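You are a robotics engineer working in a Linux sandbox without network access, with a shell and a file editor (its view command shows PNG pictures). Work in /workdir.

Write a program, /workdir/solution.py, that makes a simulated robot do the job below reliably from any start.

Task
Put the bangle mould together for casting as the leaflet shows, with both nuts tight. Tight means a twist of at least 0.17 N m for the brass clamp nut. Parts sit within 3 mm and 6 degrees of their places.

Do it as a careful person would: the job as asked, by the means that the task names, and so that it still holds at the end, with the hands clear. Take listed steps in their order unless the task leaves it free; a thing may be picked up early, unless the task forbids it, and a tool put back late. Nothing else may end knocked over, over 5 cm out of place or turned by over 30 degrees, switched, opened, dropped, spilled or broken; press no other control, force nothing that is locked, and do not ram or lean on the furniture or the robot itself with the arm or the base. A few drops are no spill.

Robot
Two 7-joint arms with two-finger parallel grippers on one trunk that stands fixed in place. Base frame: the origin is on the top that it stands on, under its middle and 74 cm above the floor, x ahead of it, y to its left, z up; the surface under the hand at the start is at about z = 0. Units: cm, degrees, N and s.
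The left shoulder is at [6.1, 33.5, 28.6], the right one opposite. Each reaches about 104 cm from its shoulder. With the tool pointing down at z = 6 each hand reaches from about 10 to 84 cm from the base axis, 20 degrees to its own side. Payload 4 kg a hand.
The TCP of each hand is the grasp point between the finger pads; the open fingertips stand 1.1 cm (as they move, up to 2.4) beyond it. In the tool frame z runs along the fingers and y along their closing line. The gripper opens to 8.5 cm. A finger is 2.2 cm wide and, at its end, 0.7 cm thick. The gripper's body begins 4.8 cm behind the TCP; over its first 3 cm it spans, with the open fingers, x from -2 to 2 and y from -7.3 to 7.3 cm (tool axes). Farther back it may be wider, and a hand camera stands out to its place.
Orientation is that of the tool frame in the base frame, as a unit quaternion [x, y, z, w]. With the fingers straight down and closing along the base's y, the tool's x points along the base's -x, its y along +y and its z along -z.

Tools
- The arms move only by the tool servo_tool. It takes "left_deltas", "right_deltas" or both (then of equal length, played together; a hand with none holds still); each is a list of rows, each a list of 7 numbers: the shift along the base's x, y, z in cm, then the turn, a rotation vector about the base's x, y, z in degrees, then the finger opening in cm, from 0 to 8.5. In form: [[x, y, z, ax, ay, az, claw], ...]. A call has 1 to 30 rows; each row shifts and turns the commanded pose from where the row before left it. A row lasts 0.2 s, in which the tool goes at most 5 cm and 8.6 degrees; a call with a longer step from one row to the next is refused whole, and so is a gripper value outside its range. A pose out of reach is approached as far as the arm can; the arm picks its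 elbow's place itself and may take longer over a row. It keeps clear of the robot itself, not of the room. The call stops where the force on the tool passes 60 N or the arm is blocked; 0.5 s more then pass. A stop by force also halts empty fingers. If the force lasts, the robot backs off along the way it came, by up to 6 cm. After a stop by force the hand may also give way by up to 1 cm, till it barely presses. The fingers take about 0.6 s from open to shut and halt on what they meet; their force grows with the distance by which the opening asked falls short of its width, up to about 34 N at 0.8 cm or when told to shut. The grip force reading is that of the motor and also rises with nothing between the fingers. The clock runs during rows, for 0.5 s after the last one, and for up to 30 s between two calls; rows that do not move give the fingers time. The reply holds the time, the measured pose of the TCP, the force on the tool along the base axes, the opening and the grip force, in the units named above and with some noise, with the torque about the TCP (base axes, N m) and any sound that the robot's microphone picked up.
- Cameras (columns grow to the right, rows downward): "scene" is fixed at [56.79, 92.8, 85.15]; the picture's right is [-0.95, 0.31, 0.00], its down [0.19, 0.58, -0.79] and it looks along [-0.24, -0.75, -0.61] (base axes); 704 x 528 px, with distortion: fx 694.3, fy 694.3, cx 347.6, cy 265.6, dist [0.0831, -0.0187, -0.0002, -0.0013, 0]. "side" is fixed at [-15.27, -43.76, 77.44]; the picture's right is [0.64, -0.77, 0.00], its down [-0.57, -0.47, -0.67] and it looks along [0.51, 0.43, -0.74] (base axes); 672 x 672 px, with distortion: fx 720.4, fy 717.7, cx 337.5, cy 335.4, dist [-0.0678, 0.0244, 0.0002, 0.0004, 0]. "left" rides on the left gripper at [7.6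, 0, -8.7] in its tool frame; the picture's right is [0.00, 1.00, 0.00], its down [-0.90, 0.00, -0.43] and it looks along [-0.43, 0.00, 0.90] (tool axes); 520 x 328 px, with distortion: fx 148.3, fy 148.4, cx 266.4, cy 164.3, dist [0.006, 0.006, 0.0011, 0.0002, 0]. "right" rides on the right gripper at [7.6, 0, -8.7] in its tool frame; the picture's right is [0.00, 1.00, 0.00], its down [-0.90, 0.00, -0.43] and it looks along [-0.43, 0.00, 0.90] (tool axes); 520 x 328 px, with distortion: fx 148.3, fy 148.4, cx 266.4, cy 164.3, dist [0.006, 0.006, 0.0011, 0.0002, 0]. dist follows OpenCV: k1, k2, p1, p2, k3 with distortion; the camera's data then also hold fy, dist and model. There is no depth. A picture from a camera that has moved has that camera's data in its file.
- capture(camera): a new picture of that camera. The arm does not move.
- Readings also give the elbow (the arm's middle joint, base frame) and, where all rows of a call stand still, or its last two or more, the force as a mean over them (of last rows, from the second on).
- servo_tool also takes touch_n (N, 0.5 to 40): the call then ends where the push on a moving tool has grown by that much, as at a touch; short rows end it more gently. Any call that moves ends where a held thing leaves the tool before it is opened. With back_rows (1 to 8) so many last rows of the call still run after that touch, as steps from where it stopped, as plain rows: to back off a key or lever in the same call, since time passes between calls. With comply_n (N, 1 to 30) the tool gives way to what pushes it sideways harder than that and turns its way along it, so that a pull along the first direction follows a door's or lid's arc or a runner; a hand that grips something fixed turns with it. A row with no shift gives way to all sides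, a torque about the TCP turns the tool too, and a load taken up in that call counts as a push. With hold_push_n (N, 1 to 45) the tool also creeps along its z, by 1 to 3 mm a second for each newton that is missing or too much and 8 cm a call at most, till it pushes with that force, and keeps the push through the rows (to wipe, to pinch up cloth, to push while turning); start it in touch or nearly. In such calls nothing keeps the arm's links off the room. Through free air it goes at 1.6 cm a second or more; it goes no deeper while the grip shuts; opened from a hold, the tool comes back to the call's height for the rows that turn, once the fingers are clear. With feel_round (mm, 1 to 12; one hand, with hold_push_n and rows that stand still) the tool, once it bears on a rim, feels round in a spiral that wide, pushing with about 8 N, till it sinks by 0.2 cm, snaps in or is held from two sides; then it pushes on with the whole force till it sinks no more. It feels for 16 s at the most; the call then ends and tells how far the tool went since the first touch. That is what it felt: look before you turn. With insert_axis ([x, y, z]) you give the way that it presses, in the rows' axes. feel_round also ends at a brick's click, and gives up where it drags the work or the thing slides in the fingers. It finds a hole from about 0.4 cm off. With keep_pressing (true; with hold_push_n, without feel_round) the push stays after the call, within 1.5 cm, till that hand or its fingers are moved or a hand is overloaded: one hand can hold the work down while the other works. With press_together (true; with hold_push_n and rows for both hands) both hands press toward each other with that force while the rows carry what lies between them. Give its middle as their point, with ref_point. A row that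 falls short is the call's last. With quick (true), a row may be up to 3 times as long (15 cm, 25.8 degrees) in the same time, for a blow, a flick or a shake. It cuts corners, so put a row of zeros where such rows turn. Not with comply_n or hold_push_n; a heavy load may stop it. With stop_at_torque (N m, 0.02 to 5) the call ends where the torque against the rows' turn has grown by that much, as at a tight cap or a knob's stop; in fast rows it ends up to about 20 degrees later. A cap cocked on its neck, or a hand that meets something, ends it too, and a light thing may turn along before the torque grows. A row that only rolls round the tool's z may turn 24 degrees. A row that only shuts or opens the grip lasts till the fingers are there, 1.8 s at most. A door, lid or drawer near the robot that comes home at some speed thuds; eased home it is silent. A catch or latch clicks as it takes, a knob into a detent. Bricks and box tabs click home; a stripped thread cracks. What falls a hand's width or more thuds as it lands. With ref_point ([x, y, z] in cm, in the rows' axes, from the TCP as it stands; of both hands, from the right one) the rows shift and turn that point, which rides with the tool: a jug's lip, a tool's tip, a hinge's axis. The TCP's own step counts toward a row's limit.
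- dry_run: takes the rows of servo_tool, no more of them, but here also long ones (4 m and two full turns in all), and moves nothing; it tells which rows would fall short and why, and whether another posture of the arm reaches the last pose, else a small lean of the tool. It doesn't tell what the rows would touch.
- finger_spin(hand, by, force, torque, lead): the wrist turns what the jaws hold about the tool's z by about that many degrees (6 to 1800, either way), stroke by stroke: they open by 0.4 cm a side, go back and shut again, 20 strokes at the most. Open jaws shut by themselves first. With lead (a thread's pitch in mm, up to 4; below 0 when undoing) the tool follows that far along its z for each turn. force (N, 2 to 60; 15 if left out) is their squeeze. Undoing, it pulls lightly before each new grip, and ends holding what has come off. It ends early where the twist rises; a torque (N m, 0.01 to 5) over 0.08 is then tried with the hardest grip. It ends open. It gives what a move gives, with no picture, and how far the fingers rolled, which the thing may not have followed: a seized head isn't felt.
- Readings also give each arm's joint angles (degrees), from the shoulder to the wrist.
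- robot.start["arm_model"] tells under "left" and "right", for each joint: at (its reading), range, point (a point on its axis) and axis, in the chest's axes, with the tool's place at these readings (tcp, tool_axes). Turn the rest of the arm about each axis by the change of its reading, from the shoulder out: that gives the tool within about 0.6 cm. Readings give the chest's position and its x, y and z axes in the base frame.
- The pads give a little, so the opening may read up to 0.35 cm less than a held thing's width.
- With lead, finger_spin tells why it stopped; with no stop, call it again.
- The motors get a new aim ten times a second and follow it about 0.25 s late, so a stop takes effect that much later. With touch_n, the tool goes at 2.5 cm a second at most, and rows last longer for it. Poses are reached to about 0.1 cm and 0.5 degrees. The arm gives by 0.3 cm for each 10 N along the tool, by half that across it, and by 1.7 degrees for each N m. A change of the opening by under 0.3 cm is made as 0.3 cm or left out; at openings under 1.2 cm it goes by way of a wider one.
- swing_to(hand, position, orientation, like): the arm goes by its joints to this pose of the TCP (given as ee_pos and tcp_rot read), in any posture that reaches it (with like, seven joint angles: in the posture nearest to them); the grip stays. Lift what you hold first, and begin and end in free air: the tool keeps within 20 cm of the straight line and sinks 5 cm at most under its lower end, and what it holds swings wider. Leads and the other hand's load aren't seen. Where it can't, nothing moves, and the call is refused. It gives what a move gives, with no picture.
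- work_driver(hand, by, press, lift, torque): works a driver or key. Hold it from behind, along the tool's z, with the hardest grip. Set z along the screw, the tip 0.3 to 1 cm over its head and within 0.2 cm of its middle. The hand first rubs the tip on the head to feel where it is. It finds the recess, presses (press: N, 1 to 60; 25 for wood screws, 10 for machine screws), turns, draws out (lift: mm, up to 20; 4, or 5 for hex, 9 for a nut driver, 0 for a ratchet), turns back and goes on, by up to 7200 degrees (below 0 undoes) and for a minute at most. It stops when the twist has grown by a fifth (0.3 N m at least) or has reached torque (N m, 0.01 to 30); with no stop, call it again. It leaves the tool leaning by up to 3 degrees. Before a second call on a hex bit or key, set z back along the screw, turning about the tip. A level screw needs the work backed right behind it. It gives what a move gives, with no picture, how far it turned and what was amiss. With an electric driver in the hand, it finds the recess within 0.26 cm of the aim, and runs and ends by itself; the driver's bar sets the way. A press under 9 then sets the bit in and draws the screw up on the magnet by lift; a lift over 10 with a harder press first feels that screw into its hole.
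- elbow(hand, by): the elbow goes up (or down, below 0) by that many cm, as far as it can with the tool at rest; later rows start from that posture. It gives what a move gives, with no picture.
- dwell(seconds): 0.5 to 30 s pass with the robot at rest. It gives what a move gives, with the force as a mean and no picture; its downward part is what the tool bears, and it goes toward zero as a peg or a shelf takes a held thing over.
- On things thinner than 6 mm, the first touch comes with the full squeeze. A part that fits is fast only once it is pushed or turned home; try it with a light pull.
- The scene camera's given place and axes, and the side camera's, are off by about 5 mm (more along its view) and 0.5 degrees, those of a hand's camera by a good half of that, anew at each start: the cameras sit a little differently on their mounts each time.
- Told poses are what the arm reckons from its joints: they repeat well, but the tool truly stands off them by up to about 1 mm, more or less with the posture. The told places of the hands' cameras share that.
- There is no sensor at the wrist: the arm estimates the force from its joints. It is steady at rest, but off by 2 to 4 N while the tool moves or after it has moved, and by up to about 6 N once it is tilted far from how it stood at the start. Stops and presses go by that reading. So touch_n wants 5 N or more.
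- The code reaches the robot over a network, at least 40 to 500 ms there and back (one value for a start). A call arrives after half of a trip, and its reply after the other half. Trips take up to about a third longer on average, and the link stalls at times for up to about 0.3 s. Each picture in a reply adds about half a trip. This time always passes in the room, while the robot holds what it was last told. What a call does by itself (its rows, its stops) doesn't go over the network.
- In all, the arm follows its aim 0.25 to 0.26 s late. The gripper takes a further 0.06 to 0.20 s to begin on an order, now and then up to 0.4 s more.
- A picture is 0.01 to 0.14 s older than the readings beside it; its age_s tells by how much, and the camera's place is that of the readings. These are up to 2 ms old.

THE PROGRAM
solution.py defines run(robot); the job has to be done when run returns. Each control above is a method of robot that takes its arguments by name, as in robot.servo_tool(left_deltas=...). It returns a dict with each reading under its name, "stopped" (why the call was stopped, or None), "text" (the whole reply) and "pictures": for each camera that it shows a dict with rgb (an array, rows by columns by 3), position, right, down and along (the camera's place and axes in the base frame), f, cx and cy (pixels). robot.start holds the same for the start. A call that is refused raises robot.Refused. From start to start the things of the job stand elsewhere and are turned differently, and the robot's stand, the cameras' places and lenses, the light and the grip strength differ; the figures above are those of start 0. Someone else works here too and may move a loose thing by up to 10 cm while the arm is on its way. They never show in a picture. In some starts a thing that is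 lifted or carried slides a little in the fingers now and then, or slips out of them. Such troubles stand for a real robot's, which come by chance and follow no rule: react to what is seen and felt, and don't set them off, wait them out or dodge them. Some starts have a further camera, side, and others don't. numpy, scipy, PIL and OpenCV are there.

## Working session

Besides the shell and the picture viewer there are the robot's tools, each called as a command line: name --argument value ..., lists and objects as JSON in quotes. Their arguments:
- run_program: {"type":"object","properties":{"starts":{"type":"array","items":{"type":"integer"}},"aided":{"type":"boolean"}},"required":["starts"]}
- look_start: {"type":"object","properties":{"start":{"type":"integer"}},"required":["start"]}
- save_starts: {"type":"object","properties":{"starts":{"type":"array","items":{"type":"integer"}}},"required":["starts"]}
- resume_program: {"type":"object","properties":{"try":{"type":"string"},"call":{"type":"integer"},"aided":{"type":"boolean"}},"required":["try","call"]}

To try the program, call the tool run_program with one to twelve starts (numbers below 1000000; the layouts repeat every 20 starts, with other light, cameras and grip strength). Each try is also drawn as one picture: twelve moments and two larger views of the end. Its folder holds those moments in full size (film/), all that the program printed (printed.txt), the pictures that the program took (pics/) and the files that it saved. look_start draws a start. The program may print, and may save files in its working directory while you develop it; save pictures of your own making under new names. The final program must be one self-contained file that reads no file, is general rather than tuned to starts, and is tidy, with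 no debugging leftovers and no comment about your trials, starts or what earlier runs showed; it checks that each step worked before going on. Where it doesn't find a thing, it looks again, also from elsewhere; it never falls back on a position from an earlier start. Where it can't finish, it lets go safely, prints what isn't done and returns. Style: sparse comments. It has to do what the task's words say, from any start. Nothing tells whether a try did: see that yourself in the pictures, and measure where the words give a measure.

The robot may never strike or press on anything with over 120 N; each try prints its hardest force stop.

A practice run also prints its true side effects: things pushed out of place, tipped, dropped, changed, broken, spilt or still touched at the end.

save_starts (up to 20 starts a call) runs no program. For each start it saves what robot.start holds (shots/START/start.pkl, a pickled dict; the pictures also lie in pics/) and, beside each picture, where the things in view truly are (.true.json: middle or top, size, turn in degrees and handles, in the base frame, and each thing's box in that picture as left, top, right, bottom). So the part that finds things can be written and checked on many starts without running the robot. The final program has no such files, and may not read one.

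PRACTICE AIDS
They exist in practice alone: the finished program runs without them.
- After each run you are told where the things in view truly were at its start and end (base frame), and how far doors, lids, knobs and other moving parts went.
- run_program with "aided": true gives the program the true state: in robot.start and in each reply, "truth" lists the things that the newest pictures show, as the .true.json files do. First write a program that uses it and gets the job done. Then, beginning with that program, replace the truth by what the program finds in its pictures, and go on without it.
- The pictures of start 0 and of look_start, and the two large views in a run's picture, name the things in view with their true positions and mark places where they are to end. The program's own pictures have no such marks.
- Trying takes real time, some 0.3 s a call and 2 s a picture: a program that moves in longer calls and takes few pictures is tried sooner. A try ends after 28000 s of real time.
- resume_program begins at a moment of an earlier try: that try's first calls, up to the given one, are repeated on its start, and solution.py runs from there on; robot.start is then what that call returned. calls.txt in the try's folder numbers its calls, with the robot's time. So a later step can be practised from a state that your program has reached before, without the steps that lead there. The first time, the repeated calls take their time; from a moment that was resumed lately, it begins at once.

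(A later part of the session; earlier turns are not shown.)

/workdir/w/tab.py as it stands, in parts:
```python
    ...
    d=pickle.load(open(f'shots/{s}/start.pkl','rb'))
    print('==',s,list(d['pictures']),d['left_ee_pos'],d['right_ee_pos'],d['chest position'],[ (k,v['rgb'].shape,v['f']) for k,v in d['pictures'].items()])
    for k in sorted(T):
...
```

View /workdir/runs/003_start0/film.png

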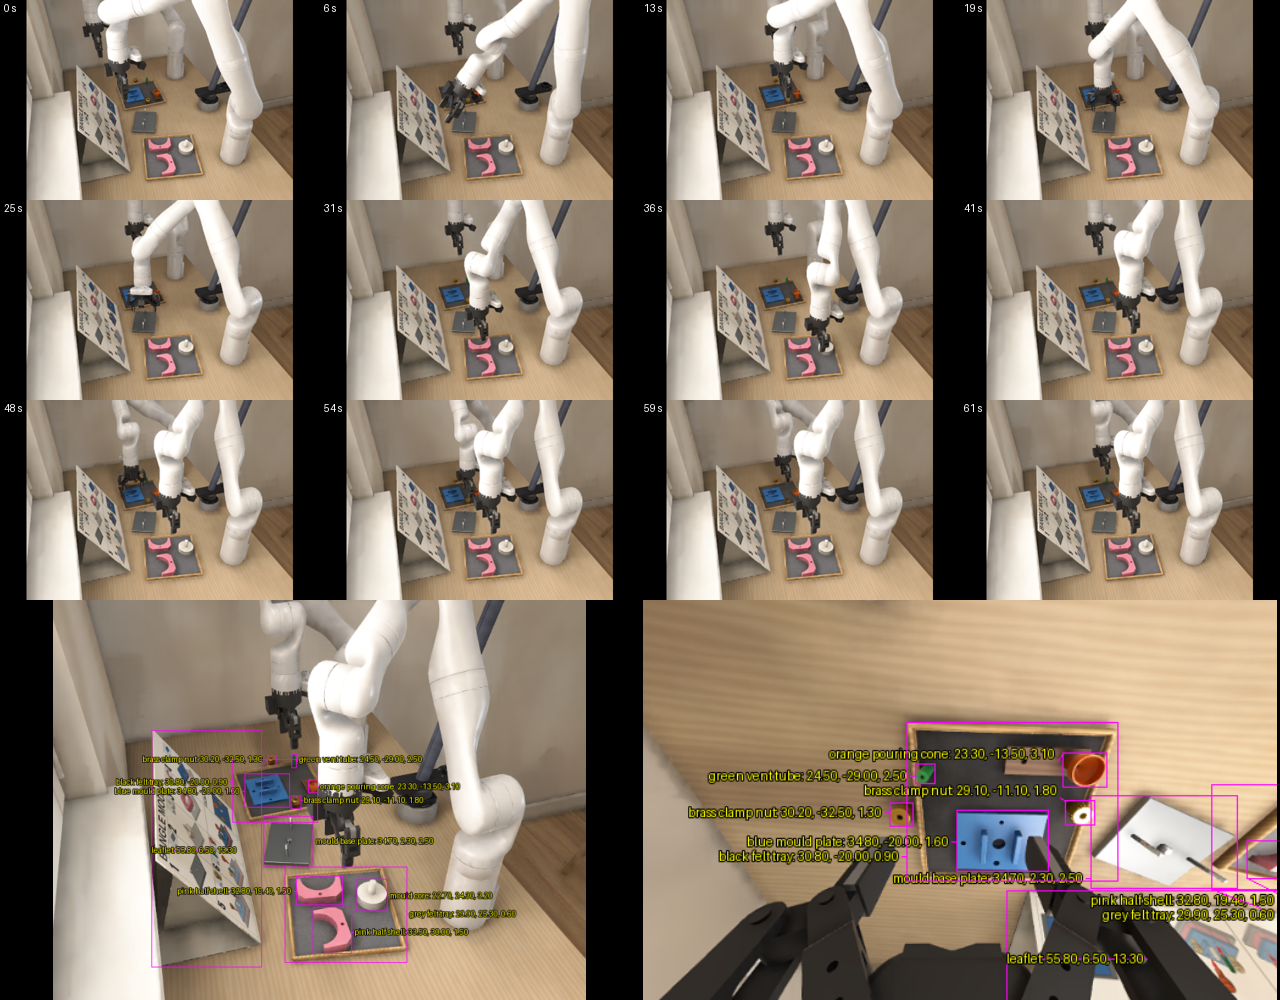

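```bash
cd /workdir; cat > w/mont.py <<'E'
import sys,cv2,numpy as np,glob
def mont(files,out,cols=2,scale=2,crop=None):
    ims=[]
    for f in files:
        im=cv2.imread(f)
        if crop: im=im[crop[1]:crop[3],crop[0]:crop[2]]
        im=cv2.resize(im,None,fx=scale,fy=scale,interpolation=cv2.INTER_CUBIC if scale>1 else cv2.INTER_AREA)
        cv2.putText(im,f.split('/')[-1][:-4],(5,20),0,.6,(0,0,255),2);ims.append(im)
    H=max(i.shape[0] for i in ims);W=max(i.shape[1] for i in ims)
    ims=[cv2.copyMakeBorder(i,0,H-i.shape[0],0,W-i.shape[1],0) for i in ims]
    while len(ims)%cols: ims.append(ims[0]*0)
    cv2.imwrite(out,np.vstack([np.hstack(ims[i:i+cols]) for i in range(0,len(ims),cols)]))
if __name__=='__main__':
    d=sys.argv[1];cols=int(sys.argv[2]);sc=float(sys.argv[3])
    fs=[glob.glob(f'{d}/{n}*.png')[0] for n in sys.argv[5:]]
    mont(fs,sys.argv[4],cols,sc)
E
python3 w/mont.py runs/003_start0/pics 2 1.9 w/a.png 006 008 010 012
python3 w/mont.py runs/003_start0/pics 2 1.9 w/b.png 018 021 029 031 033 038
python3 w/mont.py runs/003_start0/pics 2 1.9 w/c.png 047 050 054 057 059 064
```

```text
(no output)
```

View /workdir/w/a.png

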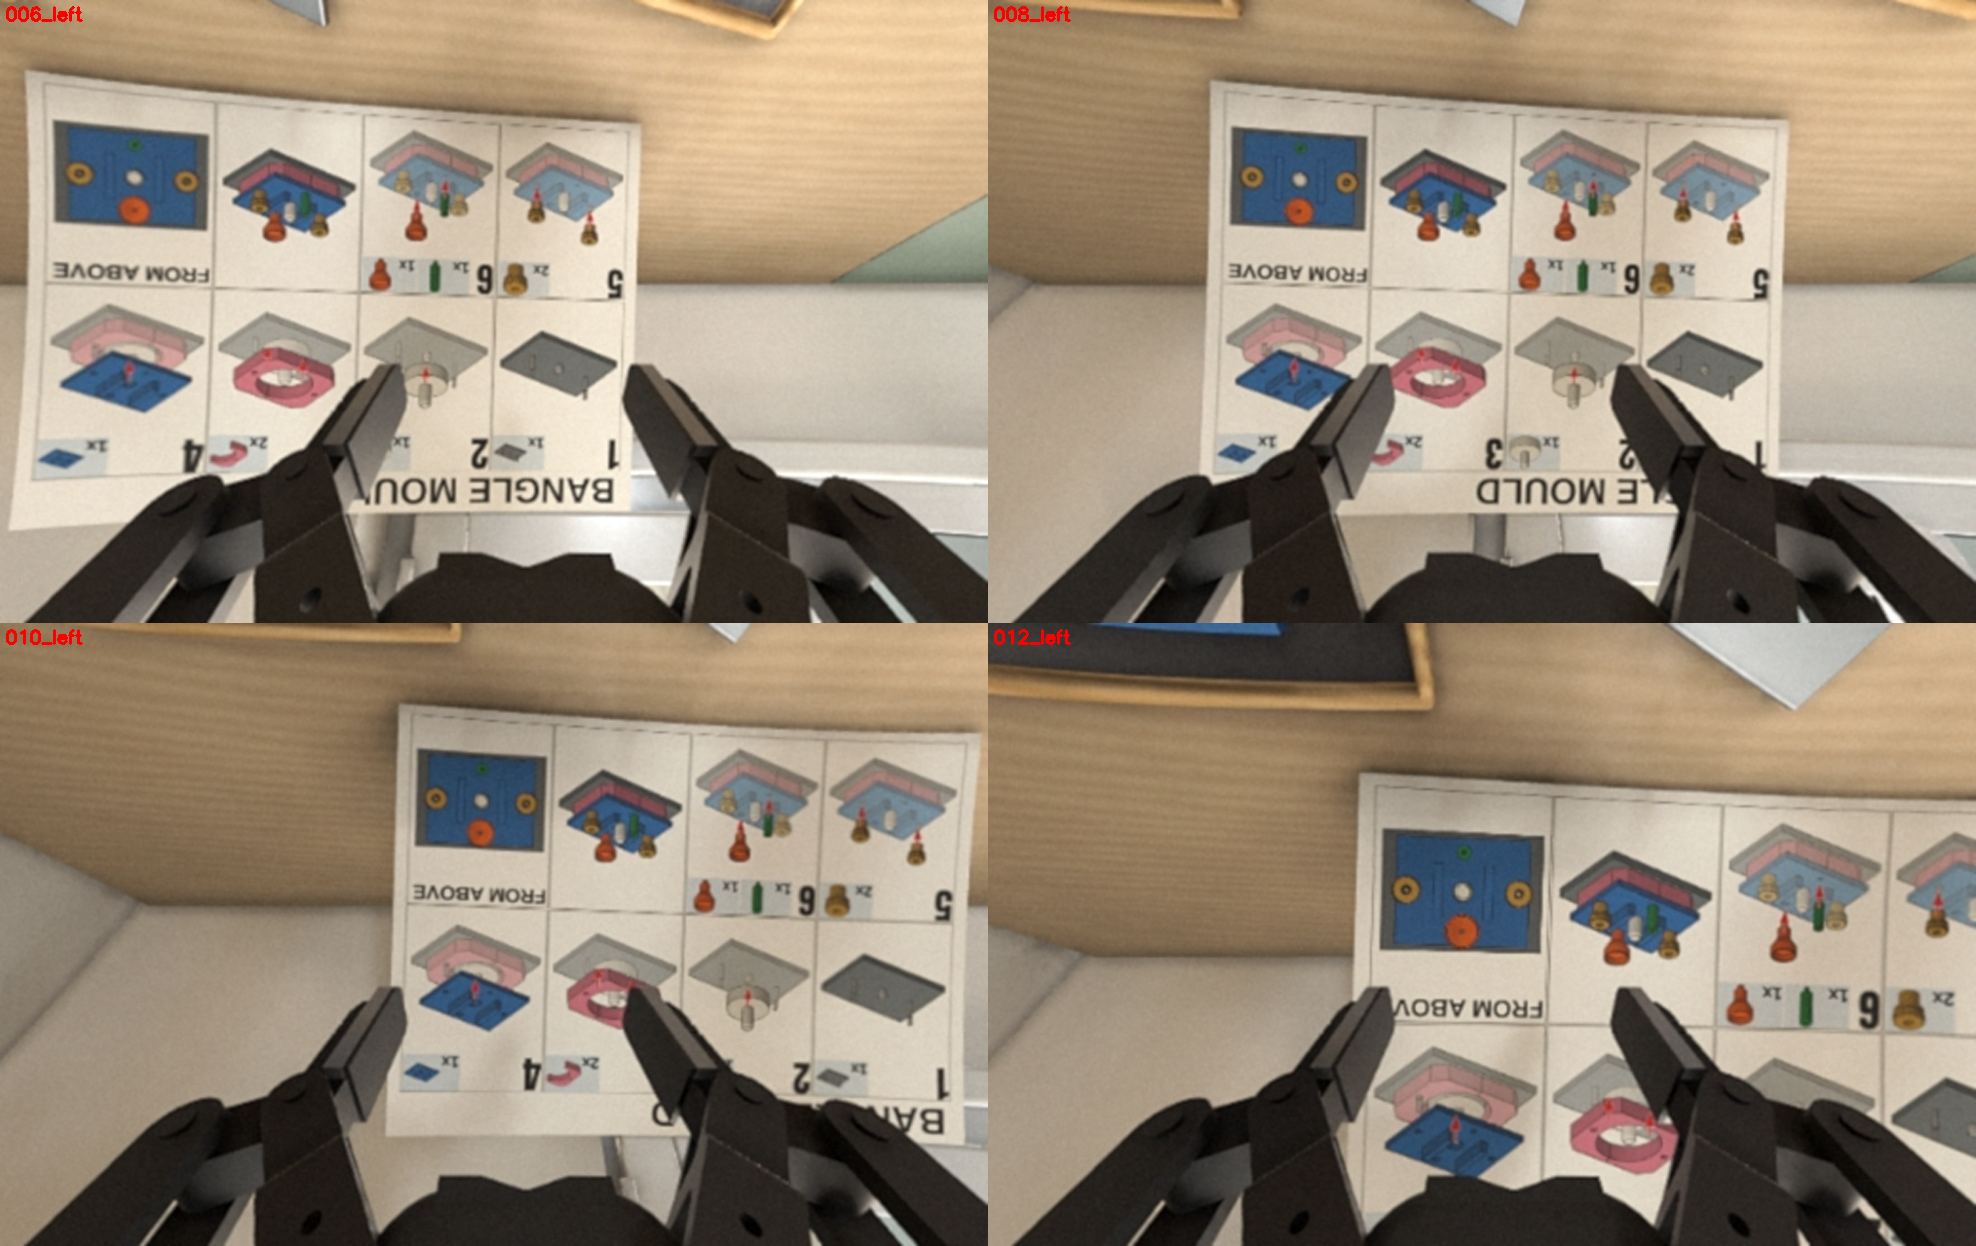

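View /workdir/w/b.png

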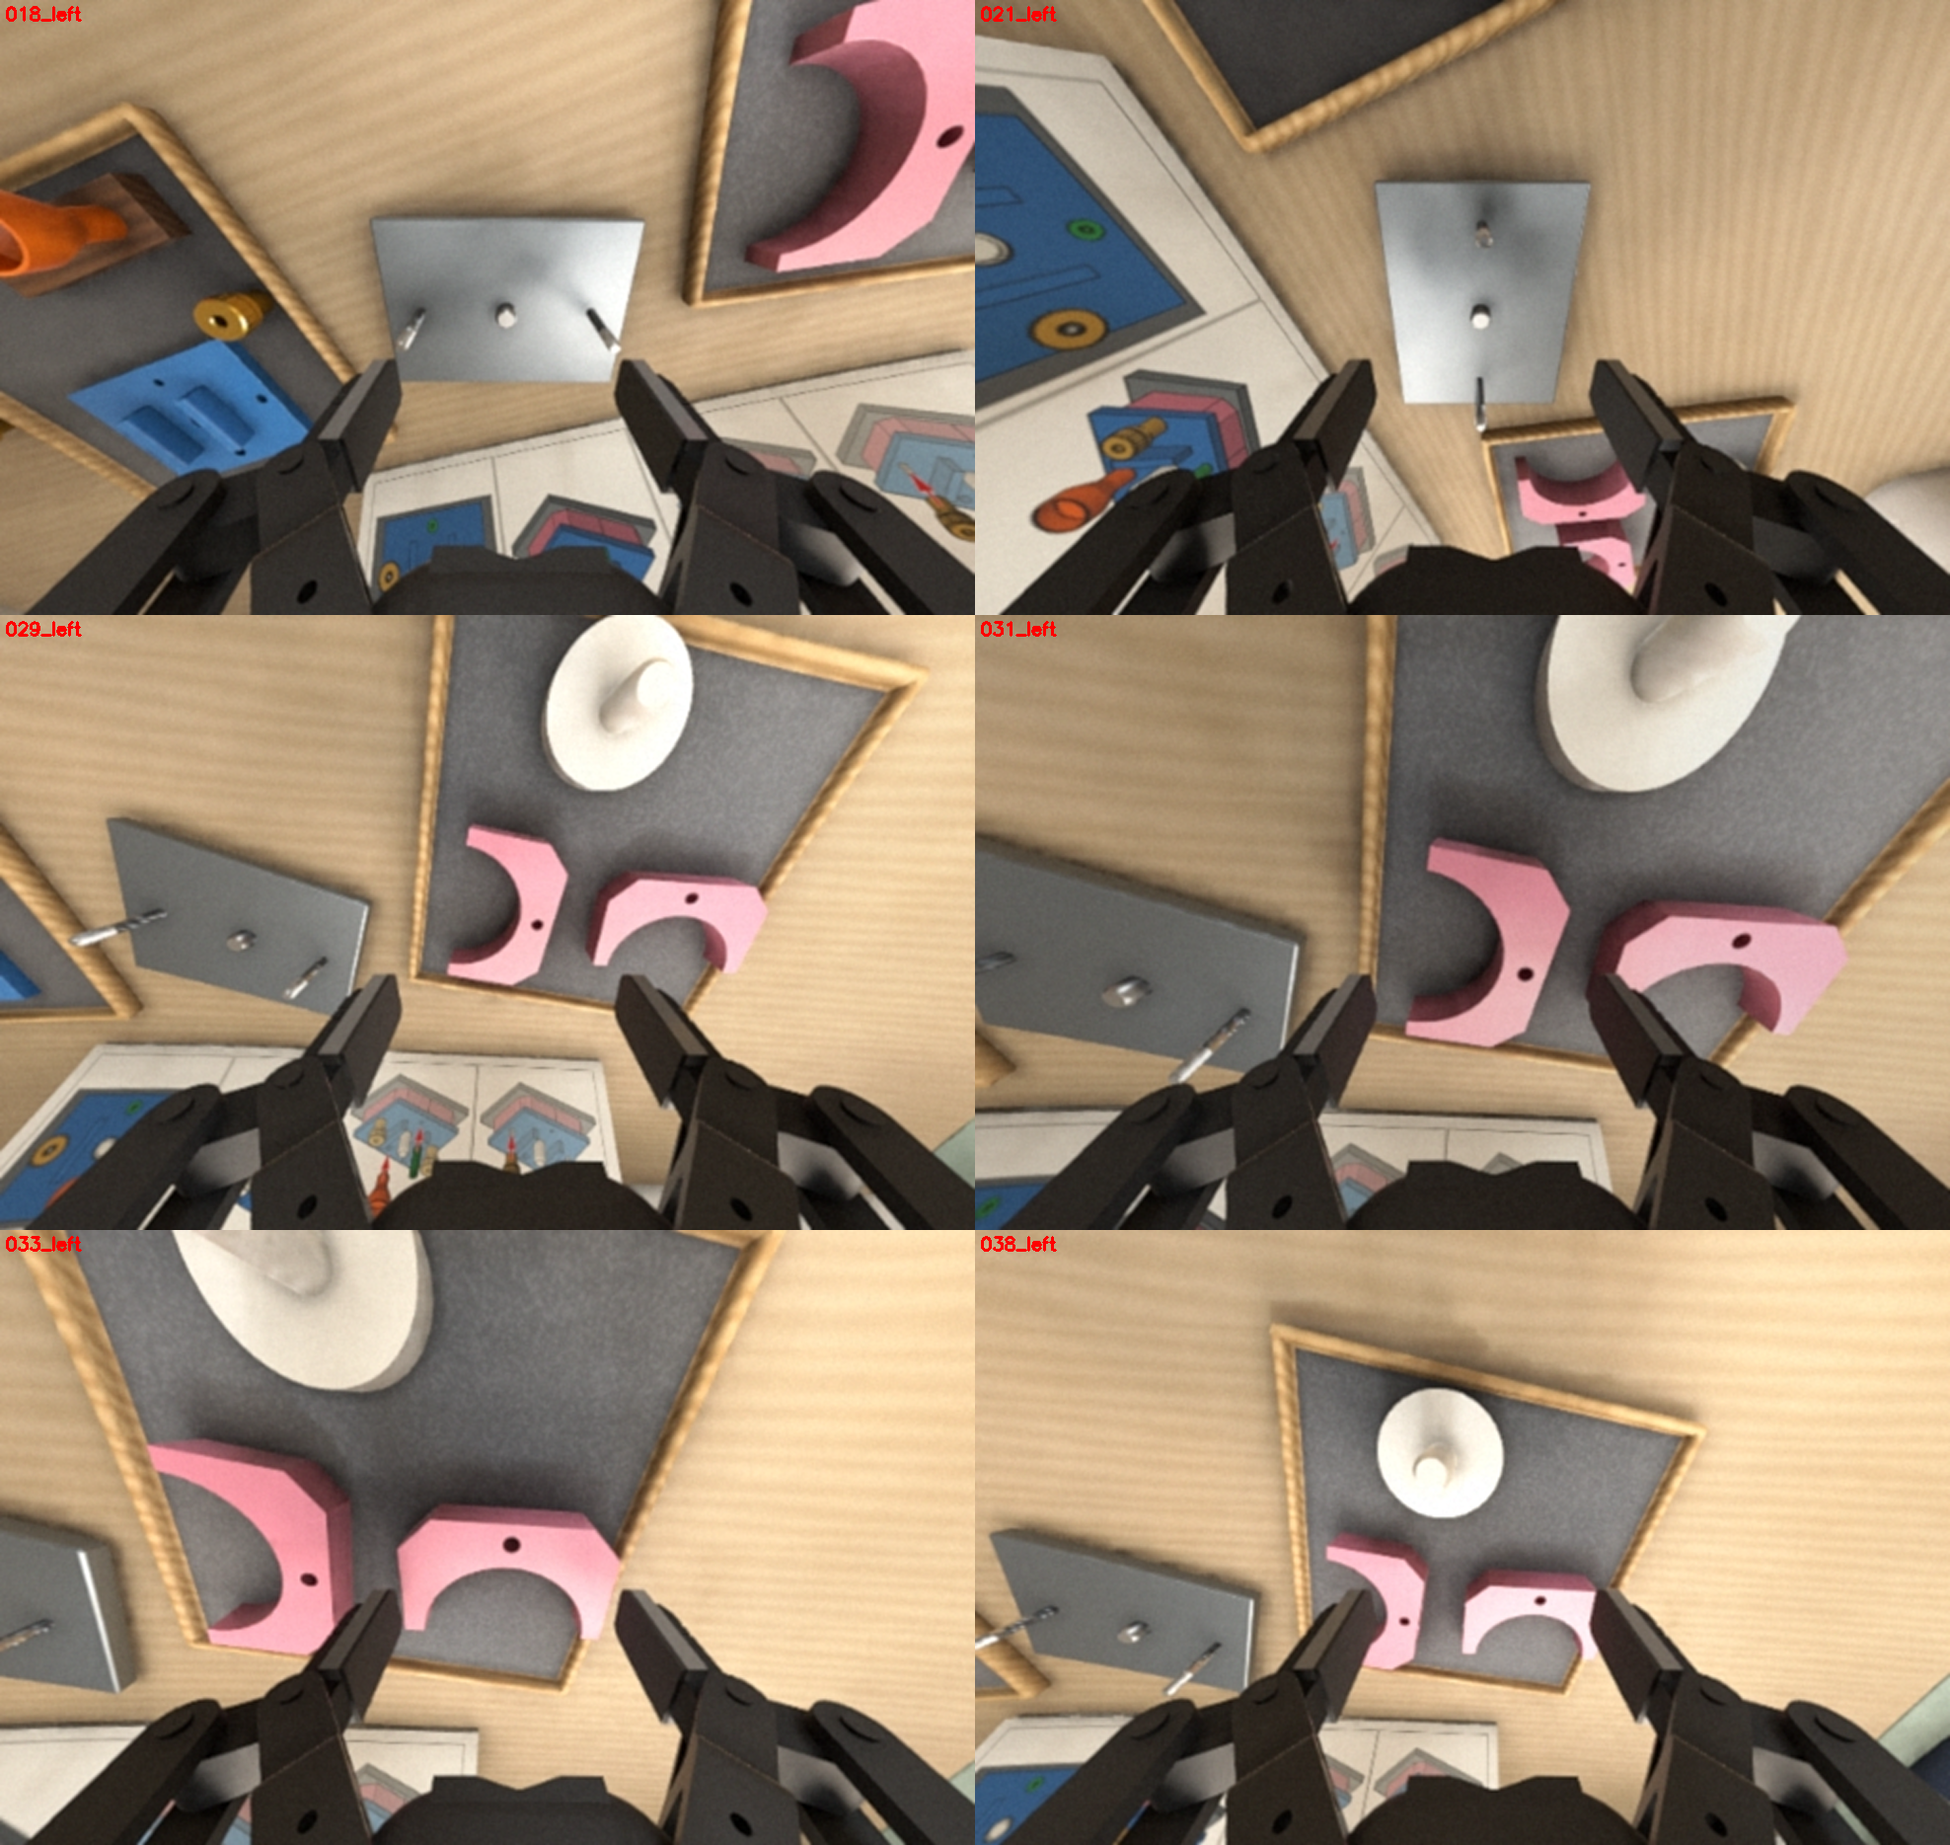

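View /workdir/w/c.png

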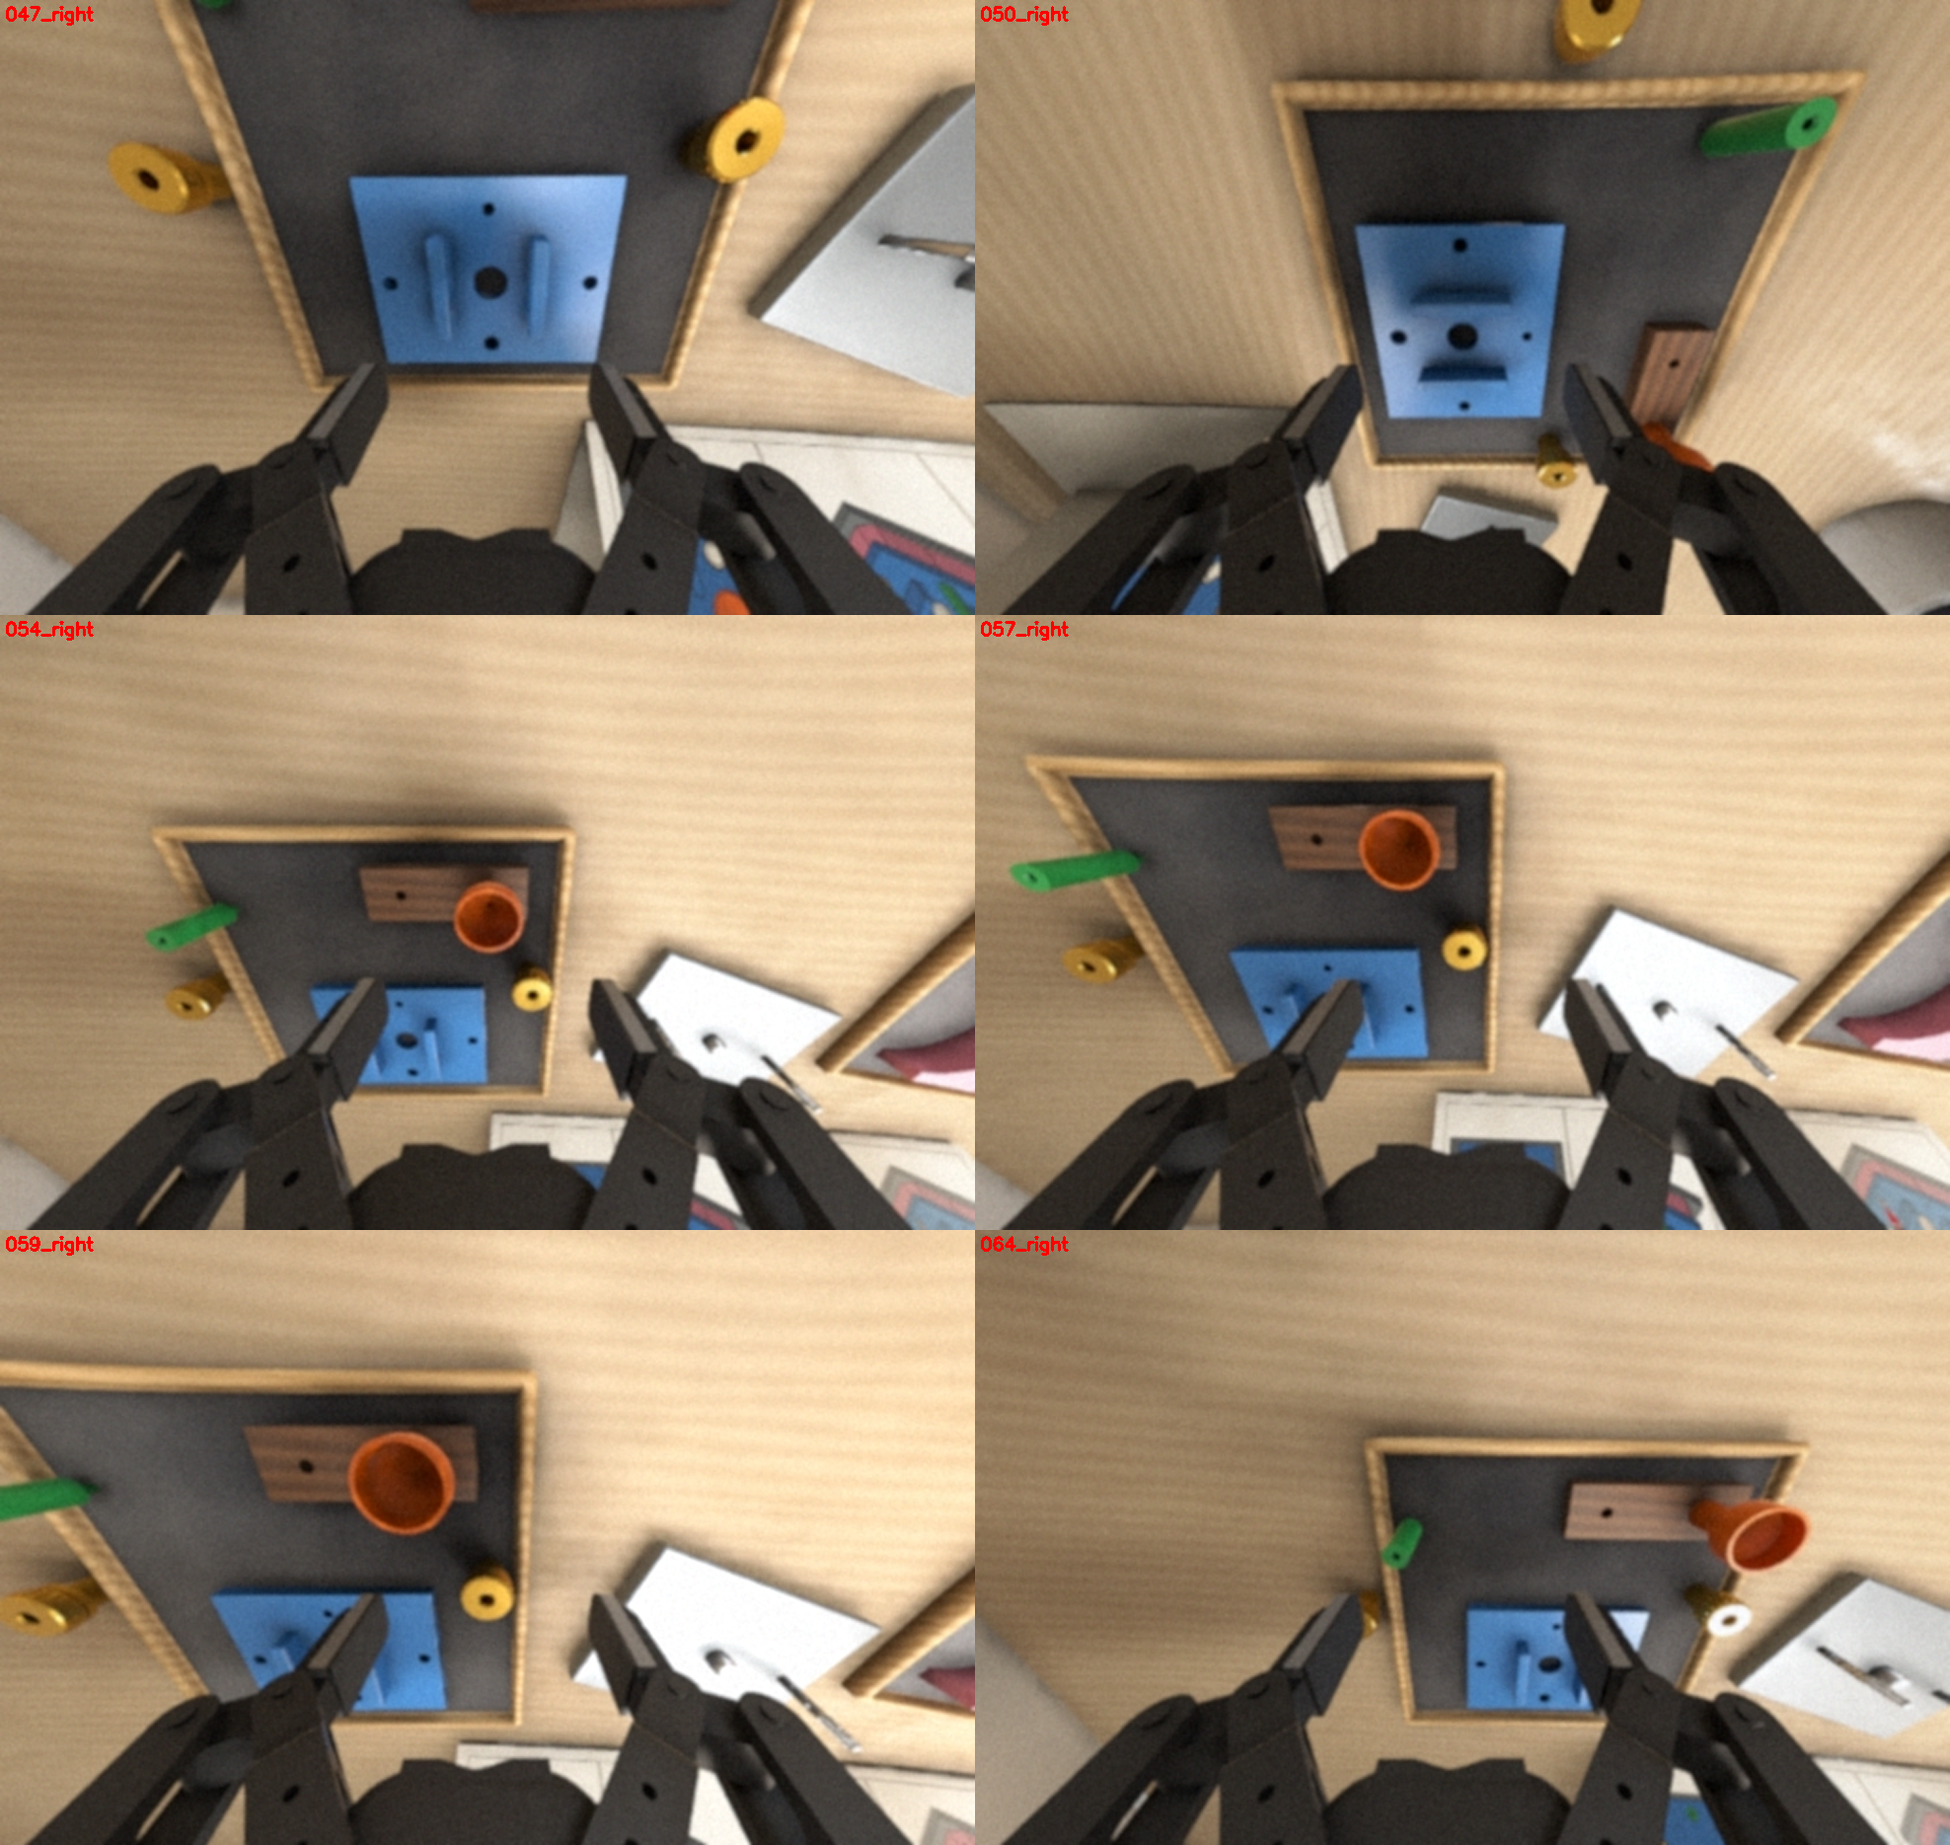

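```bash
cd /workdir; cat > w/vis.py <<'E'
import json,glob,cv2,numpy as np
from scipy.spatial.transform import Rotation as Rot
from scipy.optimize import least_squares
from scipy.ndimage import map_coordinates
class V:
    def __init__(s,f):
        s.name=f.split('/')[-1][:-4]
        d=json.load(open(f[:-4]+'.json')); s.d=d
        s.rgb=cv2.imread(f)[...,::-1].astype(np.float32)
        s.p0=np.array(d['position']); s.R0=Rot.from_matrix(np.array([d['right'],d['down'],d['along']]).T).as_matrix()
        s.set(np.zeros(6))
    def set(s,m):
        s.p=s.p0+s.R0@m[:3]; s.R=s.R0@Rot.from_rotvec(np.radians(m[3:6])).as_matrix(); return s
    def proj(s,P):
        q=(np.asarray(P,float)-s.p)@s.R; z=np.maximum(q[...,2],.1);x=q[...,0]/z;y=q[...,1]/z
        k1,k2,p1,p2,k3=s.d['dist'];r=x*x+y*y;k=1+r*(k1+r*(k2+r*k3))
        return np.stack([(x*k+2*p1*x*y+p2*(r+2*x*x))*s.d['f']+s.d['cx'],(y*k+p1*(r+2*y*y)+2*p2*x*y)*s.d['fy']+s.d['cy']],-1)
    def ray(s,uv):
        K=np.array([[s.d['f'],0,s.d['cx']],[0,s.d['fy'],s.d['cy']],[0,0,1]])
        n=cv2.undistortPoints(np.array(uv,float).reshape(-1,1,2),K,np.array(s.d['dist'],float)).reshape(-1,2)
        return np.c_[n,np.ones(len(n))]@s.R.T
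    def hit(s,uv,z):
        r=s.ray(uv);return s.p+r*((z-s.p[2])/r[:,2])[:,None]
    def rect(s,o,ex,ey,w,h,ppc=60,grid=True):
        a=np.arange(-w/2,w/2,1/ppc);b=np.arange(h/2,-h/2,-1/ppc);A,B=np.meshgrid(a,b)
        P=np.array(o,float)+A[...,None]*np.array(ex)+B[...,None]*np.array(ey)
        uv=s.proj(P).astype(np.float32)
        im=np.clip(cv2.remap(s.rgb,uv[...,0],uv[...,1],cv2.INTER_CUBIC),0,255)[...,::-1].astype(np.uint8).copy()
        if grid:
            for i in range(-int(w/2),int(w/2)+1):
                for j in range(-int(h/2),int(h/2)+1):
                    cv2.drawMarker(im,(int(round((i+w/2)*ppc)),int(round((h/2-j)*ppc))),(0,255,0) if i and j else (0,0,255),cv2.MARKER_CROSS,5,1)
        cv2.putText(im,s.name,(3,14),0,.5,(0,0,255),1)
        return im
    def top(s,o,yaw,w,h,ppc=60):
        c,n=np.cos(np.radians(yaw)),np.sin(np.radians(yaw));return s.rect(o,[c,n,0],[-n,c,0],w,h,ppc)
    def side(s,o,w,h,ppc=100):
        d=np.array(o)[:2]-s.p[:2];d/=np.linalg.norm(d);return s.rect(o,[d[1],-d[0],0],[0,0,1],w,h,ppc)
def load(run,*ns):
    return [V(glob.glob(f'runs/{run}*/pics/{n:03d}_*.png')[0]) for n in ns]
def tile(ims,cols,out='w/a.png'):
    H=max(i.shape[0] for i in ims);W=max(i.shape[1] for i in ims)
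    ims=[cv2.copyMakeBorder(i,0,H-i.shape[0],0,W-i.shape[1],0) for i in ims]
    while len(ims)%cols: ims.append(ims[0]*0)
    cv2.imwrite(out,np.vstack([np.hstack(ims[i:i+cols]) for i in range(0,len(ims),cols)]))
E
cat > w/t1.py <<'E'
import sys;sys.path.insert(0,'w')
from vis import *
ims=[v.top([34.8,-20,1.1],-90,14,11,45) for v in load('003',47,50,52)]
ims+=[v.top([34.7,2.3,1.0],-111,16,12,40) for v in load('003',18,21,24)]
ims+=[v.top([33.5,30,2.5],176+90,14,9,45) for v in load('003',31,33,35)]
tile(ims,3)
E
python3 w/t1.py
```

```text
(no output)
```

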